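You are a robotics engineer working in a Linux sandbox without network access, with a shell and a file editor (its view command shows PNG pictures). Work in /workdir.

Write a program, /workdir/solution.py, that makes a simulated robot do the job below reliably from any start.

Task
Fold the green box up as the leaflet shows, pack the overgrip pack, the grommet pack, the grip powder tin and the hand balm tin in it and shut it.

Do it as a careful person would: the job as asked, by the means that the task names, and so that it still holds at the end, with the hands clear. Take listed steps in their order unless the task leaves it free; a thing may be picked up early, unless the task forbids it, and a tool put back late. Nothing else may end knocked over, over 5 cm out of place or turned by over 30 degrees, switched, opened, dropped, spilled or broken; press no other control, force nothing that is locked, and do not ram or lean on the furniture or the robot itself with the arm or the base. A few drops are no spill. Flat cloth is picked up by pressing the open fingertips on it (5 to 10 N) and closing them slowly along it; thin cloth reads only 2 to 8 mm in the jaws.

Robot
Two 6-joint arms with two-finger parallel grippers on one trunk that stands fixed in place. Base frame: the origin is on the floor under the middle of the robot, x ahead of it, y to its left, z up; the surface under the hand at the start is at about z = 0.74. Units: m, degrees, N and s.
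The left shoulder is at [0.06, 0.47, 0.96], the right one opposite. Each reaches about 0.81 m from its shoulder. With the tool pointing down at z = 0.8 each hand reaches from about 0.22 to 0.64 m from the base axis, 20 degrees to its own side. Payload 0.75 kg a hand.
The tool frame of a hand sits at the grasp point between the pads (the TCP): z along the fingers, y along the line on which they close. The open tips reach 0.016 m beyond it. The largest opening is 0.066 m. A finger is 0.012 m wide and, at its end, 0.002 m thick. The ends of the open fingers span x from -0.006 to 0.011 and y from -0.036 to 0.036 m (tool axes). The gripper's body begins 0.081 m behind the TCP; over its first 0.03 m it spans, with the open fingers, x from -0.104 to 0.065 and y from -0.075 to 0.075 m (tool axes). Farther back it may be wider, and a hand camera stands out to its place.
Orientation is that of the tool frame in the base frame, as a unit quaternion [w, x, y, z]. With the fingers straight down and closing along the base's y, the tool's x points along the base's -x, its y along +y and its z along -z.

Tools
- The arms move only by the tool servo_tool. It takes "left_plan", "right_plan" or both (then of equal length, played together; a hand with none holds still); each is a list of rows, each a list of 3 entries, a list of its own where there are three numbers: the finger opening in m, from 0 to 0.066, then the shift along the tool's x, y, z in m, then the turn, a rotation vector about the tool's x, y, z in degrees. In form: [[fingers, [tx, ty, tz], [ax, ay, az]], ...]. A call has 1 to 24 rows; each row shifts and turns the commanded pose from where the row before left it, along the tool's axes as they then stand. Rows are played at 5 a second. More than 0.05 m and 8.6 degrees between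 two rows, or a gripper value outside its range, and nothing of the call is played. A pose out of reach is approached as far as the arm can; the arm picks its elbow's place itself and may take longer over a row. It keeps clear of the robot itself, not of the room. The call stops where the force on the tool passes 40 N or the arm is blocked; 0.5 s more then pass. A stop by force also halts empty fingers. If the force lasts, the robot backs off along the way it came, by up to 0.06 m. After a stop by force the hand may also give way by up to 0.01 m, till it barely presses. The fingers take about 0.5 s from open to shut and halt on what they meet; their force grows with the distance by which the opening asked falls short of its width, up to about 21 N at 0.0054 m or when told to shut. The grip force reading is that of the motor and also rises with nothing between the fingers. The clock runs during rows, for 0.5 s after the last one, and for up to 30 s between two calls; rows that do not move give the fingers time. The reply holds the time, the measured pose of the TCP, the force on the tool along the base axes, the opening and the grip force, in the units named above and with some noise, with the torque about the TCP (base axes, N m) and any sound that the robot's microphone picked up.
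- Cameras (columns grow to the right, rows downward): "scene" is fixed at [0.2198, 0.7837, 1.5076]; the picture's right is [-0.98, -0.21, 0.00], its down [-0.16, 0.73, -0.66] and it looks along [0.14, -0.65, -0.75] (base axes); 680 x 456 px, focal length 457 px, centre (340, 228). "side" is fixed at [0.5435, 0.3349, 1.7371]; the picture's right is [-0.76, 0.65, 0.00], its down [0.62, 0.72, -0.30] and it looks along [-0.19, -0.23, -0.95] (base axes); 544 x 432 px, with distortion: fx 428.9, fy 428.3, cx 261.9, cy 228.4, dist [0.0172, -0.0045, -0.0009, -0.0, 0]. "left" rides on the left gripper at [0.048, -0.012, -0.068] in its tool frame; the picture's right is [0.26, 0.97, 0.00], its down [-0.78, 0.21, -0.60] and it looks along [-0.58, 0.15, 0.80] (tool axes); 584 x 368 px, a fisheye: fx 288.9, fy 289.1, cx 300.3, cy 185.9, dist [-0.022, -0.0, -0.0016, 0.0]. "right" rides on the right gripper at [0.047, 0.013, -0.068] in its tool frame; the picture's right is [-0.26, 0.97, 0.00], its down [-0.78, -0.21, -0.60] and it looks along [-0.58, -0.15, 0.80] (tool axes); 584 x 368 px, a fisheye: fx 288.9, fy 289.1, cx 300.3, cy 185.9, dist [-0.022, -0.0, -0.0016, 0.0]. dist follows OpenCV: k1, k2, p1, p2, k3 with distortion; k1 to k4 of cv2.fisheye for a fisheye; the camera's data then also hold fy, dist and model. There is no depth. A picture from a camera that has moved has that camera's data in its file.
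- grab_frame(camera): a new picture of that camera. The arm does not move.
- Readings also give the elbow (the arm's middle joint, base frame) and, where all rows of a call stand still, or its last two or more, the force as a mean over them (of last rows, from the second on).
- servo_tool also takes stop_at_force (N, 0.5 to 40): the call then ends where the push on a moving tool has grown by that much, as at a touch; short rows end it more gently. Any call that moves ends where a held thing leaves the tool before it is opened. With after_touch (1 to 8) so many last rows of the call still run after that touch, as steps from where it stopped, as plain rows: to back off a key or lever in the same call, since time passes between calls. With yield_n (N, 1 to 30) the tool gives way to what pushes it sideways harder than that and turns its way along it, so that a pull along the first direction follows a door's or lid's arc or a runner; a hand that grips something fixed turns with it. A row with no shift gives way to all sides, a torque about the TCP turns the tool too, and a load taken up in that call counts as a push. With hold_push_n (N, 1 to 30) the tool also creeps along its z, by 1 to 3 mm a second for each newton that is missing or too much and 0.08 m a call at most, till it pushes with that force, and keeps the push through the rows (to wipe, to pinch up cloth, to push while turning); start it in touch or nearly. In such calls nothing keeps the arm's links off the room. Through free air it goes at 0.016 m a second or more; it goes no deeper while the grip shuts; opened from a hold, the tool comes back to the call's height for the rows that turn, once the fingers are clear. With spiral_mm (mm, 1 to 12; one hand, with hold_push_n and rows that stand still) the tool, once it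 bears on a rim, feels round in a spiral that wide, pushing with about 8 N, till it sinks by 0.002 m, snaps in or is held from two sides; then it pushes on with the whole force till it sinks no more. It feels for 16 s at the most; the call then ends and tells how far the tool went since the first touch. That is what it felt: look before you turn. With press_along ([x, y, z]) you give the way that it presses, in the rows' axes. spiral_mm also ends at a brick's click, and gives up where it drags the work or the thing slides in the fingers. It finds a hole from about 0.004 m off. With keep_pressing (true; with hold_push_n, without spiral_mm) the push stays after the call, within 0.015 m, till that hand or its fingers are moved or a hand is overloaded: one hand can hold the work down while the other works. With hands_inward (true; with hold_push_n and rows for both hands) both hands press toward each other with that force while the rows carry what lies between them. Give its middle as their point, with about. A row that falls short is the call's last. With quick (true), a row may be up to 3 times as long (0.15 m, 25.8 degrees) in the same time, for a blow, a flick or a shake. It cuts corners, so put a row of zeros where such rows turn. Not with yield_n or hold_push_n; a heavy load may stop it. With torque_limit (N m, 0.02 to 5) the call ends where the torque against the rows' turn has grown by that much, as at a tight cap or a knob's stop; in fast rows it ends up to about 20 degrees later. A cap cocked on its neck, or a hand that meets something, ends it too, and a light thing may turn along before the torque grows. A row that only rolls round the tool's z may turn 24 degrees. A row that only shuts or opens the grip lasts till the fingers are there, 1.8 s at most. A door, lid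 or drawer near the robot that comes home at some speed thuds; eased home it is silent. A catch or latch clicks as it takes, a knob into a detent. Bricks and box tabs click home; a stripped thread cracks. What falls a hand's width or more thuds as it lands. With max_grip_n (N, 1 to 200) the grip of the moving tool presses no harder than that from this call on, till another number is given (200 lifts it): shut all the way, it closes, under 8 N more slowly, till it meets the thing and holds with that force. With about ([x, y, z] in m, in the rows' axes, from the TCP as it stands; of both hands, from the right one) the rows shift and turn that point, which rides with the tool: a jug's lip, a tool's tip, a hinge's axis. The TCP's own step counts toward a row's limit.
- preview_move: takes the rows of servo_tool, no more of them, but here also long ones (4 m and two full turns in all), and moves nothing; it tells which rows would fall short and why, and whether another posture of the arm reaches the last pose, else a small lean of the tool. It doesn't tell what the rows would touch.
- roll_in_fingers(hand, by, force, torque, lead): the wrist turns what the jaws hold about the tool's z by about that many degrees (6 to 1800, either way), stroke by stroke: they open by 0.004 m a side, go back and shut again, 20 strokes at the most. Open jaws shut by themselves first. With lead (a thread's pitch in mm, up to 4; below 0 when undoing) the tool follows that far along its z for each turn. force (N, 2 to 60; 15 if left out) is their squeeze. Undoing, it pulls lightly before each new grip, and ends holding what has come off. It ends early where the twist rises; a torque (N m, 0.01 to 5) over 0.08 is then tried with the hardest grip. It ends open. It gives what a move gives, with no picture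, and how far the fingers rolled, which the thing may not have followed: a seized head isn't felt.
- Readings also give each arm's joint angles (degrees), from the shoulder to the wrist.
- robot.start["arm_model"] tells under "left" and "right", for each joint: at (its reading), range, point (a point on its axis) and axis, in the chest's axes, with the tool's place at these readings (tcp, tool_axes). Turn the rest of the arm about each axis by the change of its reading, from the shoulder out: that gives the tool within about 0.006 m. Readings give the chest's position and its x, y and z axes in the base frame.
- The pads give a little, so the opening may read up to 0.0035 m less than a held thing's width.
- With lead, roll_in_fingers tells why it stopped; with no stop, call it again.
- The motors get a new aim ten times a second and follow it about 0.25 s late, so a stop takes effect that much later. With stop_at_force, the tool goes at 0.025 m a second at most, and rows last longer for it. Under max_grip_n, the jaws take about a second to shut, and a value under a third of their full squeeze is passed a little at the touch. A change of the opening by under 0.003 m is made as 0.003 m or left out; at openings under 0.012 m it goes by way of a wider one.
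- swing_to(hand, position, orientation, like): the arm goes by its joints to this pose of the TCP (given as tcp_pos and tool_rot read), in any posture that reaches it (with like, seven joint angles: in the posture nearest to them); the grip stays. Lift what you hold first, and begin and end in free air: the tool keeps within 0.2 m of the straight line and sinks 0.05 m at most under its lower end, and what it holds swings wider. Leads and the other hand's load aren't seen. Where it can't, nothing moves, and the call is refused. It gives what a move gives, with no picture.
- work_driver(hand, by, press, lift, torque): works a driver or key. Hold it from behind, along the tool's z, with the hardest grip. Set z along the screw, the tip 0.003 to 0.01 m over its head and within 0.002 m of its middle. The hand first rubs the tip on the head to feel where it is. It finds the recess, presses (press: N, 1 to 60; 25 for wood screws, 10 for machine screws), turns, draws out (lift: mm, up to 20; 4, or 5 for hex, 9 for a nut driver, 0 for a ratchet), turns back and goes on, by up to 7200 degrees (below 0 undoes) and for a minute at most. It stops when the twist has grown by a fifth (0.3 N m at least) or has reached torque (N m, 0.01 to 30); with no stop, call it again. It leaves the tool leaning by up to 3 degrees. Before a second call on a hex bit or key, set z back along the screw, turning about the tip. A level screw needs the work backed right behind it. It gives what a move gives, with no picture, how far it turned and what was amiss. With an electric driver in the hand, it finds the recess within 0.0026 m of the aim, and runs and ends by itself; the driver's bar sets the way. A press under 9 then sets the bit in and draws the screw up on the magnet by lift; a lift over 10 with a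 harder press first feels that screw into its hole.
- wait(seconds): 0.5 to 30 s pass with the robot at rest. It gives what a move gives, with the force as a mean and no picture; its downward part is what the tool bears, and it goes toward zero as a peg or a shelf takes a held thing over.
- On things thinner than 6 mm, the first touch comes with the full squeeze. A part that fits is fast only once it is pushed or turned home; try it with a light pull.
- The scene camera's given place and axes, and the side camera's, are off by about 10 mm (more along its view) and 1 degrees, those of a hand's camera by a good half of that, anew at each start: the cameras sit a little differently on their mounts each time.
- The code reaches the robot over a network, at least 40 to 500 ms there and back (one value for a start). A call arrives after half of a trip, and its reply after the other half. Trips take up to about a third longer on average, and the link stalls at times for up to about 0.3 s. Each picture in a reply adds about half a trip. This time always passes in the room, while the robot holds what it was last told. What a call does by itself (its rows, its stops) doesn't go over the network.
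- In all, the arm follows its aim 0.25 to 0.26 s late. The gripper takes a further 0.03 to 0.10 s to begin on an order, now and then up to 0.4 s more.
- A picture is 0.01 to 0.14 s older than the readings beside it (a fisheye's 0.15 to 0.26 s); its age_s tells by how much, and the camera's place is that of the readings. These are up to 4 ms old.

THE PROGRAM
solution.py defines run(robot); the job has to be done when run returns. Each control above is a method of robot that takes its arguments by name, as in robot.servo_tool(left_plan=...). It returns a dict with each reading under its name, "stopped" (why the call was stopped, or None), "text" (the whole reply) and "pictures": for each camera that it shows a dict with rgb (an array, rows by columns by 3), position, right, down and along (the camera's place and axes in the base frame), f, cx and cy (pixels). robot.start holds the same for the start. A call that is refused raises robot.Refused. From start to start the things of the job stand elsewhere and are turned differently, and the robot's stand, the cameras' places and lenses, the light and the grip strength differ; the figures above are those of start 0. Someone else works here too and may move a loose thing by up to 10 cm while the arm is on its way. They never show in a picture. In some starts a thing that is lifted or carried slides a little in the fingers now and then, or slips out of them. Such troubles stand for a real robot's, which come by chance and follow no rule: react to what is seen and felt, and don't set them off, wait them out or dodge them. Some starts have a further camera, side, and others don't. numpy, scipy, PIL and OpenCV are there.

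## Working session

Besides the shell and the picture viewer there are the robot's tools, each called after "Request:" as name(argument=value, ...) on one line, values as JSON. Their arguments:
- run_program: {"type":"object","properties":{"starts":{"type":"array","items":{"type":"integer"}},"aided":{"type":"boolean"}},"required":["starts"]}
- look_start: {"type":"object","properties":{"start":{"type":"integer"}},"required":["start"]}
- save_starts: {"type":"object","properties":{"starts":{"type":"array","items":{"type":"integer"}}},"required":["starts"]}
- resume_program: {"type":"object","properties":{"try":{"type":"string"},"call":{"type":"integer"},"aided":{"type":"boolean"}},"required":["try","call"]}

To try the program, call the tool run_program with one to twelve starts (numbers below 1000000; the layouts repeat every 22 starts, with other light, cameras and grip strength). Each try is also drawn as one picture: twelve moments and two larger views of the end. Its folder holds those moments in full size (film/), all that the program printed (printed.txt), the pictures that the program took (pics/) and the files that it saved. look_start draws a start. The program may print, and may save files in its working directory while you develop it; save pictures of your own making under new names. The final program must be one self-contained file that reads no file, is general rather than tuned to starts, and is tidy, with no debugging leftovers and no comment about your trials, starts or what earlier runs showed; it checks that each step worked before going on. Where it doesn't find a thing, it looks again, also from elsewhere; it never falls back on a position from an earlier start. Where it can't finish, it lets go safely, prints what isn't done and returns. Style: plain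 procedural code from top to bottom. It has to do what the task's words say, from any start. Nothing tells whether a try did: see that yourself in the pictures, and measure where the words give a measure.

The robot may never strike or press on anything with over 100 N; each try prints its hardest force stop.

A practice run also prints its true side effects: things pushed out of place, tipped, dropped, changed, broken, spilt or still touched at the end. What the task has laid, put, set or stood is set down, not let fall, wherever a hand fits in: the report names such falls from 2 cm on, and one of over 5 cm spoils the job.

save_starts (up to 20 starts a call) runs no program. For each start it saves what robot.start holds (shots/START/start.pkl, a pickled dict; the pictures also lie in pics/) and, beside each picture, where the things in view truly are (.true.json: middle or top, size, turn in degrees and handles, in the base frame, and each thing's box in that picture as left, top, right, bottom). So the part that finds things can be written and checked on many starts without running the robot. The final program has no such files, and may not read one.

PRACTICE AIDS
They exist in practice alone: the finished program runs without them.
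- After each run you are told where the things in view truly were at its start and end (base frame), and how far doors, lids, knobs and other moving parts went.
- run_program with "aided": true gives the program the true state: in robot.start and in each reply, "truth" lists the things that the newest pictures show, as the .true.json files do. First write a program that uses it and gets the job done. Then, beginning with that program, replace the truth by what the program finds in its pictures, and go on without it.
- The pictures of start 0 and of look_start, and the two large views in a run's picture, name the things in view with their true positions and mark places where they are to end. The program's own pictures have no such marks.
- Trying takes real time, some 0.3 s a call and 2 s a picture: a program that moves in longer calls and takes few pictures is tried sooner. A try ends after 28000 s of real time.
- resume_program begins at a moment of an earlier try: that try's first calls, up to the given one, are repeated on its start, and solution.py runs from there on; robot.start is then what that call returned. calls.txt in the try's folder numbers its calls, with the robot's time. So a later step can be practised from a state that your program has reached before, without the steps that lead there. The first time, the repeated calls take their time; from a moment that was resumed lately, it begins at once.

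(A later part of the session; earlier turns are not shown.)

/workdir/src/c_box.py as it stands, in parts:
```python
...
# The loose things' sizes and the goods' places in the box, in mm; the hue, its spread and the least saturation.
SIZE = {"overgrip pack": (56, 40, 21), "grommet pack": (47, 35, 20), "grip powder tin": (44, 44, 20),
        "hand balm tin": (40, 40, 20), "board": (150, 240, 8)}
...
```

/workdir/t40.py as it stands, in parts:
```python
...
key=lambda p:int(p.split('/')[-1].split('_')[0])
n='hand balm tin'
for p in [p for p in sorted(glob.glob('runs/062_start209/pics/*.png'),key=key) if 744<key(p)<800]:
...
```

```bash
cd /workdir; for d in runs/063*; do echo == $d; sed -n '/saved fold_lid_flaps/,/saved pack/p' $d/out.txt | grep -v "SETBACK test\|saved\| look " | sed 's/overgrip pack/OG/; s/grommet pack/GR/; s/grip powder tin/PW/; s/hand balm tin/BM/; s/(56, 40, 21)\|(47, 35, 20)\|(44, 44, 20)\|(40, 40, 20)/flat/; s/: *$//' | grep "TEST\|SETBACK\|tilted\|spot .. (\|0\.[0-6]. in\|REACH" | cut -c1-100; grep STOWED $d/out.txt | tail -1; done
```

```text
== runs/063_start121
[561] SETBACK the load has slipped out
TEST GR drop 0.30 -> in 119,-132,18 tilt 0 yaw 19.0
TEST PW drop 0.28 -> in 68,-242,18 tilt 0 yaw 64.0
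REACH right -28,-28,80 q 63,71,-21,2,104,-23
[708] SETBACK the right hand does not reach
[733] spot BM (40, 20, 40) 0.64 in -30,-28,3 err 2,-3,0 -89
STOWED hand balm tin ['overgr -32,32,13 t0', 'gromme 28,30,13 t0', 'grip p 26,-22,13 t0', 'hand b -33,-25,13 t0']
== runs/063_start122
REACH right 211,-167,70 q 42,73,-31,-15,104,-58
[622] SETBACK the right hand does not reach
REACH right 235,-244,70 q 36,72,12,-16,102,-65
[658] SETBACK the right hand does not reach
REACH right 111,-192,31 q 57,41,112,-113,44,151
[708] SETBACK the right hand does not reach
REACH right 121,-190,98 q 38,70,13,12,114,29
REACH right 134,-269,15 q 36,30,116,-30,4,-144
[749] SETBACK the right hand does not reach
STOWED hand balm tin ['overgr -32,35,13 t0', 'gromme 29,26,13 t0', 'grip p 25,-30,13 t0', 'hand b -35,-25,13 t0']
== runs/063_start123
TEST OG drop 0.13 -> in 67,-274,18 tilt 0 yaw -153.0
TEST GR drop 0.67 -> in 39,-156,17 tilt 15 yaw -119.0
[679] spot GR flat 0.00 in -34,-401,8 err -110,-231,1 -9
[689] spot GR (35, 20, 47) 0.77 in 30,-167,8 err -10,-9,1 1
[693] SETBACK the load has slipped out
[707] spot GR (35, 20, 47) 0.76 in 32,-165,8 err -9,-10,1 1
[711] SETBACK the load has slipped out
[725] spot GR (35, 20, 47) 0.86 in 40,-152,8 err -7,-16,3 1
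[729] SETBACK the load has slipped out
[747] spot GR (35, 20, 47) 0.79 in 44,-120,0 err -6,-5,0 1
[750] SETBACK the thing is not in the hand
[764] spot GR (35, 20, 47) 0.82 in 34,-138,0 err -9,-7,0 0
[768] SETBACK the load has slipped out
[782] spot GR (47, 20, 35) 0.78 in 38,-126,-0 err -6,-6,-0 1
[785] SETBACK the thing is not in the hand
[799] spot GR (35, 20, 47) 0.81 in 28,-145,-0 err -8,-8,-0 0
[803] SETBACK the load has slipped out
[817] spot GR (35, 20, 47) 0.81 in 29,-139,0 err -9,-8,-0 0
[821] SETBACK the load has slipped out
[835] spot GR (35, 20, 47) 0.81 in 28,-135,0 err -10,-10,-0 0
[838] SETBACK the thing is not in the hand
[852] spot GR (35, 20, 47) 0.82 in 25,-143,-0 err -10,-8,-0 0
[856] SETBACK the load has slipped out
[870] spot GR (35, 20, 47) 0.81 in 31,-135,0 err -9,-8,0 -1
[874] SETBACK the load has slipped out
    _stow(name); say('STOWED',name,[f"{n[:6]} {vs(in_box(TRUTH[n]['centre']))} t{TRUTH[n]['tilt']}" for n in SLOT if n in SEEN])
== runs/063_start124
TEST OG drop 0.24 -> in 67,-214,18 tilt 15 yaw -76.0
REACH right 128,-327,25 q 41,28,125,-123,20,143
[694] SETBACK the right hand does not reach
REACH right 144,-322,37 q 29,80,12,9,127,17
REACH right 156,-317,92 q 28,75,-1,9,132,18
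[708] SETBACK the thing is not in the hand
[721] spot GR (35, 20, 47) 0.91 in 133,-291,8 err 12,-26,-0 1
REACH ["out of reach, approached as far as the arm can: row 17 (row 17: the arm would meet the robot
[762] SETBACK a pose is out of reach
TEST BM drop 0.50 -> in -5,-203,10 tilt 180 yaw -61.0
[820] spot BM (40, 20, 40) 0.25 in -2,-387,8 err -23,-182,8 -83
STOWED hand balm tin ['overgr -39,32,13 t0', 'gromme 19,31,13 t0', 'grip p 18,-22,13 t0', 'hand b -40,-23,13 t180']
== runs/063_start125
[623] SETBACK the load has slipped out
TEST GR stand 47 -> in -33,-226,31 tilt 90 yaw -145.0
REACH right -47,-184,182 q 67,55,33,-20,125,145
[692] spot GR (35, 20, 47) 0.91 in -35,-227,8 err -3,0,-13 -30
[696] spot GR (35, 20, 47) 0.91 in -36,-227,8 err -4,0,-13 -29
[700] tilted:  |r miss -0,-1,-3 g34/8 F 6,8,-3  
TEST PW drop 0.27 -> in 123,-292,18 tilt 180 yaw -19.0
TEST BM drop 0.32 -> in -143,-156,20 tilt 90 yaw 153.0
REACH right 38,-138,169 q 54,63,1,-1,116,-13
[809] spot BM (40, 20, 40) 0.43 in 49,-169,8 err 189,-38,-2 -28
[830] spot BM (40, 20, 40) 0.66 in -145,-156,0 err -2,-0,-10 5
REACH ["out of reach, approached as far as the arm can: row 4 (row 4: the arm would meet the robot's
[831] SETBACK a pose is out of reach
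[844] spot BM (40, 20, 40) 0.61 in -149,-156,-0 err -5,1,-10 15
REACH ["out of reach, approached as far as the arm can: row 3 (row 3: the arm would meet the robot's
REACH ["out of reach, approached as far as the arm can: row 1 (row 1: the arm would meet the robot's
[846] SETBACK a pose is out of reach
[859] spot BM (40, 20, 40) 0.60 in -145,-157,0 err -2,-0,-10 2
[880] spot BM (40, 20, 40) 0.65 in -145,-157,-0 err -3,-0,-10 5
REACH ["out of reach, approached as far as the arm can: row 4 (row 4: the arm would meet the robot's
[881] SETBACK a pose is out of reach
[894] spot BM (40, 20, 40) 0.68 in -146,-156,0 err -3,0,-10 5
REACH ["out of reach, approached as far as the arm can: row 4 (row 4: the arm would meet the robot's
[895] SETBACK a pose is out of reach
[908] spot BM (40, 20, 40) 0.62 in -147,-156,0 err -4,0,-10 9
REACH ["out of reach, approached as far as the arm can: row 4 (row 4: the arm would meet the robot's
[909] SETBACK a pose is out of reach
[922] spot BM (40, 20, 40) 0.59 in -149,-155,-0 err -6,2,-10 17
[943] spot BM (40, 20, 40) 0.65 in -145,-157,0 err -2,-0,-10 4
REACH ["out of reach, approached as far as the arm can: row 4 (row 4: the arm would meet the robot's
[944] SETBACK a pose is out of reach
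[957] spot BM (40, 20, 40) 0.65 in -146,-157,0 err -3,0,-10 6
REACH ["out of reach, approached as far as the arm can: row 4 (row 4: the arm would meet the robot's
[958] SETBACK a pose is out of reach
[971] spot BM (40, 20, 40) 0.60 in -148,-156,0 err -5,1,-10 11
[992] spot BM (40, 20, 40) 0.62 in -145,-157,-0 err -2,-0,-10 5
REACH ["out of reach, approached as far as the arm can: row 4 (row 4: the arm would meet the robot's
[993] SETBACK a pose is out of reach
[1006] spot BM (40, 20, 40) 0.65 in -147,-156,0 err -4,0,-10 8
REACH ["out of reach, approached as far as the arm can: row 4 (row 4: the arm would meet the robot's
[1007] SETBACK a pose is out of reach
[1020] spot BM (40, 20, 40) 0.61 in -148,-156,0 err -5,1,-10 10
REACH ["out of reach, approached as far as the arm can: row 4 (row 4: the arm would meet the robot's
[1021] SETBACK a pose is out of reach
[1034] spot BM (40, 20, 40) 0.59 in -146,-157,-0 err -3,-0,-10 5
    _stow(name); say('STOWED',name,[f"{n[:6]} {vs(in_box(TRUTH[n]['centre']))} t{TRUTH[n]['tilt']}" for n in SLOT if n in SEEN])
== runs/063_start126
TEST OG drop 0.36 -> in 17,-239,17 tilt 15 yaw 27.0
[633] spot OG (40, 21, 56) 0.35 in 13,-275,8 err -8,-34,1 -49
TEST GR drop 0.74 -> in 59,-112,10 tilt 0 yaw 38.0
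[697] spot GR flat 0.00 in 59,-354,8 err -29,-241,8 14
TEST PW drop 0.39 -> in 81,-255,21 tilt 7 yaw 22.0
[761] spot PW (44, 20, 44) 0.09 in 8,-393,8 err -78,-117,-3 -15
REACH right 123,-414,32 q 20,53,65,8,96,-172
[801] SETBACK the right hand does not reach
STOWED hand balm tin ['overgr -27,31,13 t0', 'gromme 34,17,13 t0', 'grip p 32,-30,13 t0', 'hand b -28,-29,13 t0']
== runs/063_start127
TEST OG stand 40 -> in 18,-187,28 tilt 90 yaw 5.0
[571] spot OG (56, 21, 40) 0.86 in 23,-189,8 err 5,-3,-10 -0
[575] tilted:  |r miss 0,-1,-2 g55/7 F 10,14,-9  
TEST GR drop 0.45 -> in 72,-122,21 tilt 6 yaw 30.0
TEST PW drop 0.89 -> in 27,-94,10 tilt 0 yaw 21.0
[696] spot PW flat 0.00 in -6,-283,8 err -49,-180,8 -21
REACH right 110,-286,70 q 39,77,-16,-3,129,-6
[732] SETBACK the right hand does not reach
STOWED hand balm tin ['overgr -33,31,13 t180', 'gromme 27,30,13 t0', 'grip p 27,-33,13 t0', 'hand b -35,-24,13 t0']
== runs/063_start128
REACH right 78,-106,80 q 53,71,-20,-5,108,-27
[618] SETBACK the right hand does not reach
TEST GR drop 0.39 -> in 161,-230,18 tilt 0 yaw -99.0
[686] spot GR (35, 20, 47) 0.53 in 178,-256,8 err 12,-29,-0 4
TEST PW drop 0.73 -> in 55,-124,10 tilt 0 yaw -99.0
[750] spot PW (44, 20, 44) 0.23 in 122,-178,8 err 65,-56,8 -87
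TEST BM drop 0.14 -> in 115,-237,18 tilt 0 yaw -99.0
[807] spot BM (40, 20, 40) 0.50 in 118,-246,8 err 2,-9,-0 48
STOWED hand balm tin ['overgr -31,25,13 t0', 'gromme 24,25,13 t0', 'grip p 26,-27,13 t0', 'hand b -34,-26,13 t0']
== runs/063_start129
TEST OG drop 0.62 -> in 23,-159,10 tilt 0 yaw -150.0
[604] spot OG flat 0.00 in 43,-441,8 err -23,-283,8 28
TEST GR drop 0.44 -> in -5,-258,25 tilt 90 yaw -156.0
[657] spot GR flat 0.00 in -26,-481,8 err -54,-218,-7 28
[667] spot GR (47, 20, 35) 0.91 in -0,-257,8 err 5,0,-7 0
[671] tilted:  |r miss 1,-0,-1 g46/6 F 1,3,4  
[679] SETBACK the thing is not in the hand
TEST PW stand 44 -> in 54,-290,30 tilt 90 yaw -178.0
[747] spot PW (44, 20, 44) 0.87 in 60,-288,8 err 6,1,-12 -1
[751] tilted:  |r miss 1,0,0 g43/7 F 2,3,4  
TEST BM drop 0.24 -> in -42,-276,28 tilt 90 yaw 166.0
[807] spot BM (40, 20, 40) 0.75 in -35,-276,8 err 7,-0,-10 -20
[811] spot BM (40, 20, 40) 0.83 in -36,-275,8 err 6,-0,-10 -0
[815] spot BM (40, 20, 40) 0.80 in -36,-276,8 err 6,-1,-10 1
[819] tilted:  |r miss -1,0,-2 g39/6 F 1,4,3  
STOWED hand balm tin ['overgr -35,31,13 t0', 'gromme 27,27,13 t0', 'grip p 25,-28,13 t0', 'hand b -34,-25,13 t0']
== runs/063_start130
[709] SETBACK the thing is not in the hand
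[723] spot OG (40, 21, 56) 0.81 in -27,-291,8 err -18,16,0 1
TEST GR stand 35 -> in 42,-248,25 tilt 90 yaw -3.0
[785] spot GR (47, 20, 35) 0.91 in 41,-245,8 err 0,2,-7 -0
[789] tilted:  |r miss 1,1,-0 g46/7 F 8,10,-7  
TEST PW drop 0.44 -> in -6,-225,18 tilt 180 yaw -44.0
[848] spot PW flat 0.08 in -89,-315,8 err -93,-78,-0 44
TEST BM drop 0.85 -> in -9,-111,10 tilt 0 yaw 35.0
REACH right -21,-71,173 q 63,62,6,-5,103,-12
[904] spot BM flat 0.33 in 88,-316,8 err 69,-217,8 -35
STOWED hand balm tin ['overgr -30,36,13 t0', 'gromme 31,32,13 t180', 'grip p 28,-27,13 t180', 'hand b -31,-28,13 t0']
```

```bash
cd /workdir && ls && ls bak && wc -l src/* && cat mk && cat fin && cat ed.py
```

```text
__pycache__
bak
chk.py
dev
ed.py
fin
flt
last
layouts.pkl
lg
lk
loose.py
lsim.py
mk
mkstate
mont.py
off.py
out
par
pics
plot.py
poses1.pkl
replay.py
runs
shots
solution.py
src
st
start0
summ
summ.py
t1.py
t10.py
t11.py
t12.py
t13.py
t14.py
t15.py
t16.py
t17.py
t18.py
t19.py
t2.py
t20.py
t21.py
t22.py
t23.py
t24.py
t25.py
t26.py
t27.py
t28.py
t29.py
t3.py
t30.py
t31.py
t32.py
t33.py
t34.py
t35.py
t36.py
t37.py
t38.py
t39.py
t4.py
t40.py
t5.py
t6.py
t7.py
t8.py
t9.py
tr.py
v
d_see_old.py
d_see_v2.py
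dev
final_1.py
i_shut_hinge.py
src
src_0510
src_0725
src_0920
src_1305
src_1545
   87 src/a_geom.py
  218 src/b_arm.py
  102 src/c_box.py
  343 src/d_see.py
  175 src/e_util.py
  259 src/f_fold.py
  134 src/g_lock.py
  125 src/h_pack.py
  130 src/i_shut.py
   28 src/j_main.py
 1601 total
#!/bin/bash
# mk [run state step] ; UNTIL=step
cat src/*.py dev/dbg.py dev/main.py $EXTRA > solution.py
if [ -n "$1" ]; then echo "FROM=('$1','$2','$3')"; else echo "FROM=None"; fi >> solution.py
echo "UNTIL='$UNTIL'; run=quiet(run)" >> solution.py
python -m py_compile solution.py
#!/usr/bin/env python
import re,glob,ast
s=''.join(open(f).read() for f in sorted(glob.glob('/workdir/src/*.py')))
out=[]
for l in s.split('\n'):
    if re.match(r'\s*(tell|tell_look|tell_spot|tell_reach|say|shot|peek|save)\(',l) or re.search(r': say\(',l): continue
    out.append(l.replace('except Setback as e:','except Setback:'))
s='\n'.join(out).rstrip()+'\n'
assert not re.search(r'\b(tell\w*|say|shot|peek|save)\(|TRUTH|truth|pickle|open\(',s), re.findall(r'\b(?:tell\w*|say|shot|peek|save)\(|TRUTH|truth|pickle|open\(',s)
ast.parse(s); open('/workdir/solution.py','w').write(s); print(len(out),'lines, longest',max(map(len,out)))
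def sub(f,a,b):
    f='/workdir/src/'+[x for x in __import__('os').listdir('/workdir/src') if x.startswith(f+'_')][0]
    s=open(f).read(); assert s.count(a)==1,(f,a,s.count(a)); open(f,'w').write(s.replace(a,b))
```

```bash
cd /workdir && cat src/h_pack*
```

```text
# ---------------------------------------------------------------- packing

def grasp(hand, name):
    """The open hand's aim round one of the goods, across its width."""
    place, heading, _ = S[name]
    point = np.r_[place[:2], TABLE + (0.01 if inside(place) else 0.0145)]
    turns = range(0, 360, 30 if "tin" in name else 180)
    headings = sorted((heading + t for t in turns), key=lambda h: abs(wrap(h - bearing(hand, place))))
    choices = [(h, pitch, roll) for roll in (0, 8, -8, 14, -14) for pitch in (8, 0, 16, 24, 32, 40) for h in headings]

    def aim_at(choice):
        return point, attitude(*choice), OPEN, 0 * Z

    return aim_at(easiest(hand, lambda choice: [aim_at(choice), raised(aim_at(choice), 70)], choices))


def berth(hand, slot, most):
    """The aim that sets a held thing on the box's floor, with the hand pitched no more than it has to be."""
    def aim_at(pitch):
        return finger((*slot, 10), tool(0, pitch, 90) if hand == "right" else tool(0, -pitch, -90), 0, 0)

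    return aim_at(easiest(hand, lambda pitch: [aim_at(pitch)], range(0, most + 1, 2), 0))


def inside(place):
    return (abs(in_box(place)[:2]) < (80, 70)).all()


def footing(place):
    """A place, at the height of what lies under it."""
    middle, heading, size = S["board"]
    on_board = (abs((place - middle) @ turn(Z * heading)) * 2000 < size)[:2].all()
    return np.r_[place[:2], TABLE + (CARD if inside(place) else on_board * size[2] / 1000)]


def sight(hand, name):
    """Look at one of the goods from above; tell whether it lies about where it was thought to."""
    (place, heading, _), (tip, axes, opening, push) = S[name], grasp(hand, name)
    fly(hand, (tip - 0.045 * axes[:, 2] + 0.04 * Z, axes, opening, push), 90)
    (seen, turned, size), clearness = spot(name, [picture(hand)], footing(place), 0.04)
    tell_spot(name, seen, turned, clearness, size)
    if clearness < 0.6:
        clear("left")
        search_table(name)
        return False
    S[name] = footing(seen), turned, size
    return np.linalg.norm(seen - place) < 0.015 and abs(wrap(turned - heading, 180)) < 20


def take(hand, aim, width):
    """Come down round a thing and close on it gently."""
    fly(hand, raised(aim, 0, min(66, width + 22)), 70)
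    move(hand, *[raised(aim, 0, 0)] * 7, free=False, max_grip_n=8)
    tell('gripped', hand)
    if abs(S[hand]["opening"] * 1000 - width) > 6:
        raise Setback("the thing is not in the hand")
    S[hand]["load"] = width / 1000


def let_go(hand):
    S[hand]["load"] = 0
    loose = raised(S[hand]["aim"], 0, min(66, S[hand]["opening"] * 1000 + 9))
    away = loose[0] - 0.03 * loose[1][:, 2]
    move(hand, loose, loose, (away,), (away + 0.05 * Z,), step=0.01, max_grip_n=200)


def lay_flat(hand, name):
    """Tilt a thing that has landed on an edge beyond its balance."""
    place, heading, (length, _, height) = S[name]

    def aims_for(choice):
        way, first = choice
        tilts = [attitude(heading + way, first + tilt) for tilt in (0, 25, 50)]
        return [(place + Z * height / 2000 + 0.008 * axes[:, 2], axes, 0, 0 * Z) for axes in tilts]

    upright, tilted, over = aims_for(easiest(hand, aims_for, list(product((90, -90), (-20, -10, -30, 0, -40)))))
    take(hand, upright, length)
    move(hand, raised(tilted, 4), raised(over, 2), step=0.004, free=False)
    tell('tilted', hand)
    let_go(hand)


def carry(hand, name, aim):
    """Pick up one of the goods and set it down in the box."""
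    take(hand, grasp(hand, name), SIZE[name][1])
    move(hand, raised(S[hand]["aim"], 5), raised(S[hand]["aim"], 35), step=0.012, free=False)
    fly(hand, raised(aim, 14), 80 if hand == "right" else 0)
    move(hand, aim, step=0.003, free=False)
    S[name] = footing(aim[0]), S["x"][2] + 90, SIZE[name]
    let_go(hand)


def stow(name):
    """Put one of the goods in its place; the left hand takes over where the right one falls short."""
    slot, laid = SLOT[name], False
    for round_ in range(16):
        hand, aim = "right", berth("right", slot, 22 if slot[1] > 0 else 32)
        if room(hand, aim) < -1 and inside(S[name][0]):
            hand, aim = "left", berth("left", slot, 10)
        elif room(hand, aim) < -1:
            aim = berth(hand, (slot[0], min(slot[1], -18)), 34)
        clear("left" if hand == "right" else "right")
        with attempt(hand):
            if not sight(hand, name):
                continue
            place, _, size = S[name]
            if laid and size == SIZE[name] and np.linalg.norm(in_box(place)[:2] - slot) < 9 + round_:
                return
            laid = False
            if size == SIZE[name]:
                carry(hand, name, aim)
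                laid = True
            else:
                lay_flat(hand, name)
            continue
        clear("right")
        look(over=(0, 0))
    raise RuntimeError(f"the {name} does not go in")


def pack():
    for name in SLOT:
        clear("left")
        search_table(name)
        stow(name)
```

```bash
cd /workdir && cat src/d_see*
```

```text
# ---------------------------------------------------------------- seeing

def rim_points():
    """Points along the panels' edges: panel's number, place in the flat blank, outward way, whether cut."""
    rims = []
    for number, (name, (_, _, _, outline)) in enumerate(PANELS.items()):
        corners = np.array(outline, float)
        for a, b in zip(corners, np.roll(corners, -1, 0)):
            length = np.linalg.norm(b - a)
            out = np.array([b[1] - a[1], a[0] - b[0]]) / length
            for t in np.linspace(3 / length, 1 - 3 / length, int(length / 4)):
                p = a + t * (b - a)
                if name == "inner wall" and out[1] < -0.9 and 28 < abs(p[0]) < 68:
                    if not 34 < abs(p[0]) < 62:
                        continue
                    p = p + 3 * out
                beyond = tuple(p + 0.5 * out)
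                cut = all(cv2.pointPolygonTest(np.float32(o), beyond, False) < 0 for _, _, _, o in PANELS.values())
                rims.append((number, np.r_[p, 0] / 1000, np.r_[out, 0], cut))
    return [np.array(column) for column in zip(*rims)]


RIM_PANEL, RIM_AT, RIM_OUT, RIM_CUT = rim_points()


def mount(hand, x):
    """The hand camera's place and axes in the tool frame."""
    p, R = S[hand]["mount"]
    c = x[PART[hand]]
    return p + c[18:21], turn(c[21:24]) @ R


def camera_pose(pic, x=None):
    x = S["x"] if x is None else x
    name = pic["name"]
    if name in HANDS:
        (p, R), (mp, mR) = true_pose(name, pic["q"][name], x), mount(name, x)
        p, R, c = p + R @ mp, R @ mR, x[PART["jitter"]]
    else:
        (p, R), c = given_pose(pic), x[PART[name]]
    return p + c[:3], turn(c[3:]) @ R


def tagged(pic, name):
    return dict(pic, name=name, rgb=np.float32(pic["rgb"]), q={hand: S[hand]["q"] for hand in HANDS},
                opening={hand: S[hand]["opening"] for hand in HANDS})


def picture(name):
    if name in HANDS:
        take_readings(S["robot"].wait(seconds=0.5))
    return tagged(S["robot"].grab_frame(camera=name)["pictures"][name], name)


def greenness(rgb):
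    return (rgb[..., 1] - np.maximum(rgb[..., 0], rgb[..., 2] * 0.95)) / (rgb[..., 1] + rgb[..., 0] + 10.0)


def cross_cuts(pic, pose, points, along, out, reach, slack=0.0007):
    """Colours across edges, every half step from inside out, and the steps to a metre's shift of the point.

    A step is a pixel, or close by the slack in metres.
    """
    uv = project(pic, pose, points)
    slopes = np.stack([project(pic, pose, points + 1e-5 * e) - uv for e in np.eye(3)], -1) / 1e-5
    normal = unit(np.einsum("nij,nj->ni", slopes, along))[:, ::-1] * [1, -1]
    normal *= np.where(np.einsum("ni,nij,nj->n", normal, slopes, out) < 0, -1, 1)[:, None]
    pull = np.einsum("ni,nij->nj", normal, slopes)
    step = np.maximum(1, slack * np.linalg.norm(pull, axis=1, keepdims=True))
    steps = np.arange(-reach - 5, reach + 5.1, 0.5)
    return sample(pic["rgb"], uv[:, None] + (normal * step)[:, None] * steps[:, None]), pull / step


def strongest(rise, allowed, least):
    """Offset, in steps, of the best allowed peak in each cut, and whether there is one."""
    middle = rise.shape[1] // 2
    offsets = (np.arange(rise.shape[1]) - middle) / 2
    before, after = np.roll(rise, 1, 1), np.roll(rise, -1, 1)
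    peaks = allowed & (rise >= before) & (rise >= after) & (rise > least) & (abs(offsets) <= offsets[-1] - 5)
    best = (np.arange(len(rise)), (rise * peaks / (1 + 2 * (offsets / offsets[-1]) ** 2)).argmax(1))
    fine = 0.25 * (before - after)[best] / ((before - 2 * rise + after)[best] - 1e-9)
    return offsets[best[1]] + fine, peaks[best]


def finger_edges(pic, x, reach):
    """Misses between the fingers' modelled and seen outlines, and their slopes by the estimate."""
    hand = pic["name"]
    half = pic["opening"][hand] * 500
    lines = []
    for side in (-1, 1):
        for start, way, lengths, out in (
                ((-0.8, half - 0.1, 15.3), (-0.365, 0.101, -1), np.arange(2, 56, 3), -X),
                ((8.8, half + 2.4, 15.3), (0.201, 0.428, -1), np.arange(3, 46, 3), X),
                ((-0.8, half - 0.1, 15.3), (1, 0, 0), np.arange(2, 8.1, 1.5), Z)):
            start, way = np.array(start) * [1, side, 1], np.array(way) * [1, side, 1]
            lines += [((start + s * way) / 1000, way, out) for s in lengths]
    points, along, out = map(np.array, zip(*lines))
    pose = mount(hand, x)
    colours, pull = cross_cuts(pic, pose, points, along, out, reach, 0)
    light = colours[..., 1]
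    allowed = (np.roll(light, 8, 1) < 80) & (np.roll(light, -8, 1) > 65)
    miss, found = strongest(gaussian_filter1d(light, 1.5, axis=1, order=1), allowed, 3)
    H = np.zeros((len(points), len(x)))
    H[:, PART[hand]][:, 18:] = -np.c_[pull, np.radians(np.cross(points - pose[0], pull))]
    return miss[found], H[found]


def camera_slopes(pic, x):
    """Shift and turn of the camera for a change in each part of the estimate."""
    p, R = camera_pose(pic, x)
    slopes = np.zeros((6, len(x)))
    for i in np.r_[PART[pic["name"]], PART["jitter"]]:
        p1, R1 = camera_pose(pic, x + 1e-4 * (np.arange(len(x)) == i))
        slopes[:, i] = np.r_[p1 - p, turn_of(R1 @ R.T)] / 1e-4
    return slopes


def first_hit(frames, eye, points):
    """How far along the way from the eye to each rim point, as a part of it, another panel is met."""
    nearest = np.full(len(points), np.inf)
    for number, (name, (_, _, _, outline)) in enumerate(PANELS.items()):
        origin, axes = frames[name]
        start, way = (eye - origin) @ axes, (points - eye) @ axes
        t = -start[2] / (way[:, 2] + 1e-12)
        corners = np.array(outline) / 1000
        outward = (np.roll(corners, -1, 0) - corners)[:, ::-1] * [1, -1]
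        inside = ((start[:2] + t[:, None] * way[:, :2]) @ outward.T < (corners * outward).sum(1)).all(1)
        nearest = np.where(inside & (t > 0) & (RIM_PANEL != number), np.minimum(nearest, t), nearest)
    return nearest


def flutes(pic, pose, points, along, across, reach):
    """How strongly the cut flutes of the card's edge show along cuts across it."""
    reds = np.array([cross_cuts(pic, pose, points + along * shift, along, across, reach)[0][..., 0]
                     for shift in np.linspace(-0.004, 0.004, 7)])
    ups, downs = (np.maximum(0, way * np.diff(reds, axis=0)).sum(0) for way in (1, -1))
    return gaussian_filter1d(np.minimum(ups, downs) / (reds.mean(0) + 30), 4, axis=1)


def find_rims(pic, x, reach):
    """The card's modelled edges: which should show, which do (as flutes, or as the green's end), and how far off."""
    pose, frames = camera_pose(pic, x), panel_frames(x)
    origins, axes = (np.array([frames[name][i] for name in PANELS])[RIM_PANEL] for i in (0, 1))
    points = origins + np.einsum("nij,nj->ni", axes, RIM_AT)
    out = np.einsum("nij,nj->ni", axes, RIM_OUT)
    sight, pixel = unit(pose[0] - points), np.linalg.norm(pose[0] - points, axis=1) / pic["f"]
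    facing, edge_on = (axes[:, :, 2] * sight).sum(1), (out * sight).sum(1)
    face = axes[:, :, 2] * np.sign(facing)[:, None]
    along, across = np.cross(out, face), unit(out * abs(facing)[:, None] - face * edge_on[:, None])
    fluted = RIM_CUT & (abs(RIM_OUT[:, 0]) > 0.75) & (CARD * edge_on > 3 * pixel)
    points = points + np.where(RIM_CUT[:, None], face * ~fluted[:, None], across) * CARD / 2
    clear = np.isinf(first_hit(frames, pose[0], points + across * (CARD + 1.5 * pixel)[:, None]))
    shown = (fluted | clear & (abs(facing) > 0.15)) & (first_hit(frames, pose[0], points) > 1)
    colours, pull = cross_cuts(pic, pose, points, along, across, reach)
    green, red = greenness(colours), colours[..., 0]
    allowed = (np.roll(green, 7, 1) > 0.07) & (np.roll(green, -5, 1) < 0.03) & (np.roll(red, -5, 1) > 75)
    miss, found = strongest(gaussian_filter1d(red - colours[..., 1], 1.5, axis=1, order=1), allowed, 0.8)
    if fluted.any():
        texture = flutes(pic, pose, points[fluted], along[fluted], across[fluted], reach)
        miss[fluted], found[fluted] = strongest(texture, True, 0.25)
    shown &= ((green > 0.07) | (red > 75))[:, 2 * reach + 4:2 * reach + 17].all(1) | found
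    return shown, shown & found, miss, points, pull


def box_edges(pic, x, reach):
    """Misses between the card's modelled and seen edges, and their slopes by the estimate."""
    shown, found, miss, points, pull = find_rims(pic, x, reach)
    frames = panel_frames(x)
    H = -np.c_[pull, np.radians(np.cross(points - camera_pose(pic, x)[0], pull))] @ pic["slopes"]
    H[:, :2] = pull[:, :2]
    for number, name in enumerate(PANELS):
        on = RIM_PANEL == number
        while name:
            parent, point, axis, _ = PANELS[name]
            origin, R = frames[name]
            motion = np.cross(R @ axis, points[on] - origin - R @ np.r_[point, 0] / 1000)
            H[on, INDEX.get(name, 2)] = np.radians((motion * pull[on]).sum(1))
            name = parent
    known = ~H[:, np.diag(S["P"]) > 400].any(1)
    pic["agreement"] = (found & known & (abs(miss) < 2)).sum(), (shown & known).sum()
    return miss[found & known], H[found & known]


def fit(pics, edges, reaches):
    """Correct the estimate so that modelled edges fall on seen ones."""
    forget(PART["jitter"], JITTER, 0)
    for pic in pics:
        pic["slopes"] = camera_slopes(pic, S["x"])
    root = np.linalg.cholesky(S["P"])
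    u = np.zeros(len(root))
    for reach in reaches:
        miss, H = map(np.concatenate, zip(*[edges(pic, S["x"] + root @ u, reach) for pic in pics]))
        H = H @ root
        wanted = miss + H @ u
        for width in (reach, reach / 2, reach / 4, reach / 5, reach / 5):
            weight = 1 / (1 + ((wanted - H @ u) / width) ** 2) / max(1, reach / 5) ** 2
            knowledge = np.eye(len(u)) + H.T @ (H * weight[:, None])
            u = np.linalg.solve(knowledge, H.T @ (weight * wanted))
    S["x"] = S["x"] + root @ u
    S["P"] = root @ np.linalg.solve(knowledge, root.T)


def agreement(pics):
    """The share of the card's edges that the last fit found where they should be."""
    found, shown = np.sum([pic["agreement"] for pic in pics], 0)
    return found / (shown + 15)


def search_box(pics, spread, turns):
    """Put the box, in its present shape, where it covers the most green and the least bare table."""
    frames = panel_frames(np.r_[0, 0, 0, S["x"][3:]])
    spots = np.array([frames[name][0] + frames[name][1] @ [x, y, 0] / 1000
                      for name, (_, _, _, outline) in PANELS.items()
                      for x in range(-128, 129, 32) for y in range(-176, 305, 32)
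                      if cv2.pointPolygonTest(np.float32(outline), (x, y), False) > 0])
    steps = np.arange(-spread, spread, 0.008)
    places = np.stack(np.meshgrid(S["x"][0] + steps, S["x"][1] + steps, [0]), -1).reshape(-1, 1, 3)
    headings = S["x"][2] + np.arange(-turns, turns + 1, 3)
    scores = np.zeros((len(headings), len(places)))
    for pic in pics:
        green = greenness(pic["rgb"])
        votes = np.float32(green > 0.07) - ((green < 0.03) & (pic["rgb"][..., 0] > 90))
        for score, heading in zip(scores, headings):
            score += sample(votes, project(pic, camera_pose(pic), places + spots @ turn(Z * heading).T)).sum(1)
    i, j = np.unravel_index(scores.argmax(), scores.shape)
    forget(PART["box"], [0.02, 0.02, 5], [*places[j, 0, :2], headings[i]])


def support(pics, angles, rims=True):
    """How well the pictures bear out the chosen edges when some creases stand at other angles."""
    x = S["x"].copy()
    x[[INDEX[crease] for crease in angles]] = list(angles.values())
    return sum(((found / (1 + (miss / 3) ** 2) - 0.35 * shown) * rims) @ np.linalg.norm(pull, axis=1) / 1000
               for shown, found, miss, _, pull in (find_rims(pic, x, 6) for pic in pics))


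def search_creases(creases, pics):
    """Set creases to the angles at which the cut edges of their panels, and of flat ones on them, show best."""
    def range_of(crease):
        least = -15 if "ear" in crease or len(creases) > 1 else max(-15, min(angle(crease), 90) - 40)
        return np.arange(least, 106, 2.5 * len(creases))

    def score(angles):
        change = sum(abs(a - angle(crease)) for crease, a in zip(creases, angles))
        return support(pics, dict(zip(creases, angles)), own) - 0.03 * change

    panels = [name in creases or parent in creases and angle(name) < 5 for name, (parent, *_) in PANELS.items()]
    own = RIM_CUT & np.array(panels)[RIM_PANEL]
    forget([INDEX[crease] for crease in creases], 4, max(product(*map(range_of, creases)), key=score))


def locate(pics, creases=()):
    """Fit the box to fixed cameras' pictures and, last, a hand's; the creases named may be at any angle."""
    for crease in creases:
        forget(INDEX[crease], 30)
    for views, reaches in ((pics[:-1], (16, 10, 6, 3)), (pics, (12, 6, 4))):
        forget(PART["box"], [0.01, 0.01, 3])
        fit(views, box_edges, reaches)
    loosen(PART["creases"], [0 if locked(name) else min(1.5, 0.03 * abs(angle(name))) for name in CREASES])
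    for crease in creases:
        search_creases([crease] + ["inner wall"] * (crease == "front wall"), pics)
    for views, reaches in ((pics, (5, 3)), (pics[-1:], (5, 3))):
        loosen(PART["box"], [0.001, 0.001, 0.1])
        fit(views, box_edges, reaches)


def likeness(name, rgb):
    """How much each pixel looks like a thing's colour."""
    logs = np.log(rgb + 10)
    if name == "board":
        redness = logs[..., 0] - logs[..., 1]
        return 4 * redness.clip(0, None) * (logs[..., 1] - logs[..., 2] > 0.5 * redness)
    if name not in TINT:
        return (2 * logs.min(-1) - logs.max(-1)).clip(4, None)
    hue, saturation, value = cv2.split(cv2.cvtColor(rgb, cv2.COLOR_RGB2HSV))
    middle, spread, least = TINT[name]
    depth = saturation / np.where(rgb[..., 1] > 235, 0.55 * least, least)
    return np.float32((2 * depth - 1).clip(0, 1) * (abs(hue - middle) < spread) * (value > 30))


def outline_of(name, size):
    """Points round a thing's foot and round its top, and the outward way at each."""
    length, width, height = np.array(size) / 1000
    if length == width:
        out = np.array([turn(Z * a)[:, 0] for a in range(0, 360, 18)])
        return out * length / 2, out * length / 2 + height * Z, out
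    out = np.repeat([X, Y, -X, -Y], 5, 0)
    rim = out + np.cross(Z, out) * np.tile(np.linspace(-0.8, 0.8, 5), 4)[:, None]
    middle, half = (rim * [length, width, 0] + height * Z) / 2, height * Z / 2
    if "tin" in name:
        half, out = half * np.sqrt(1 - rim[:, :1] ** 2), out * [3, 1, 1]
    return middle - half, middle + half, out


def match_outline(name, size, views, place, spread):
    """Search round a place for a thing that stands so: its foot's middle, its heading, and how clearly it shows."""
    low, high, out = outline_of(name, size)
    heading, turns = 0, 90 * (size[0] != size[1])
    for step in (0.008, 0.003, 0.001):
        shifts = np.arange(-spread, spread + 1e-6, step)
        places = place + np.stack(np.meshgrid(shifts, shifts, [0]), -1).reshape(-1, 1, 3)
        stride = atan(step * 2000, max(size[:2]))
        headings = heading + np.linspace(-turns, turns, int(2 * turns / stride) + 1)
        scores = np.zeros((len(views), len(headings), len(places)))
        for (pic, pose, image), rows in zip(views, scores):
            for row, h in zip(rows, headings):
                R = turn(Z * h)
                foot, top, way = places + low @ R.T, places + high @ R.T, out @ R.T * (0.0008 + step / 2)
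                skyline = np.where(((pose[0] - foot) * way).sum(-1, keepdims=True) > 0, foot, top)
                inner, outer = (sample(image, project(pic, pose, p)) for p in (top - way, skyline + way))
                row += np.tanh(2 * (inner - outer)).mean(1)
        scores = scores.max(0)
        i, j = np.unravel_index(scores.argmax(), scores.shape)
        place, heading, spread, turns = places[j, 0], headings[i], 1.5 * step, min(turns, 2 * stride)
    weights = np.exp(40 * scores) / np.exp(40 * scores).sum()
    return weights.sum(0) @ places[:, 0], weights.sum(1) @ headings, scores.max()


def spot(name, pics, place, spread):
    """Search round a place for a thing, flat or else on an edge: its place, heading and size, and its clearness."""
    views = [(pic, camera_pose(pic), likeness(name, pic["rgb"])) for pic in pics]
    length, width, height = SIZE[name]
    *pose, clearness = match_outline(name, SIZE[name], views, place, spread)
    results = [((*pose, SIZE[name]), clearness)]
    if name in SLOT and clearness < 0.75:
        for size in {(length, height, width), (width, height, length)}:
            *pose, clearness = match_outline(name, size, views, place, spread)
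            results.append(((*pose, size), clearness - 0.05))
    return max(results, key=lambda result: result[1])


def begin(robot):
    S.clear()
    S.update(robot=robot, left={}, right={}, x=np.r_[0.4, 0.15, np.zeros(81)])
    S["P"] = np.diag([0.03, 0.03, 5] + [0.05] * 14 + ARM_DOUBT * 2 + CAMERA_DOUBT * 2 + JITTER) ** 2
    S["fixed"] = [name for name in ("scene", "side") if name in robot.start["pictures"]]
    take_readings(robot.start)
    for hand in HANDS:
        (p, R), (cp, cR) = forward(hand, S[hand]["q"]), given_pose(robot.start["pictures"][hand])
        S[hand]["mount"] = (R.T @ (cp - p), R.T @ cR)
        restart_command(hand, 0.008, 0.008)
```

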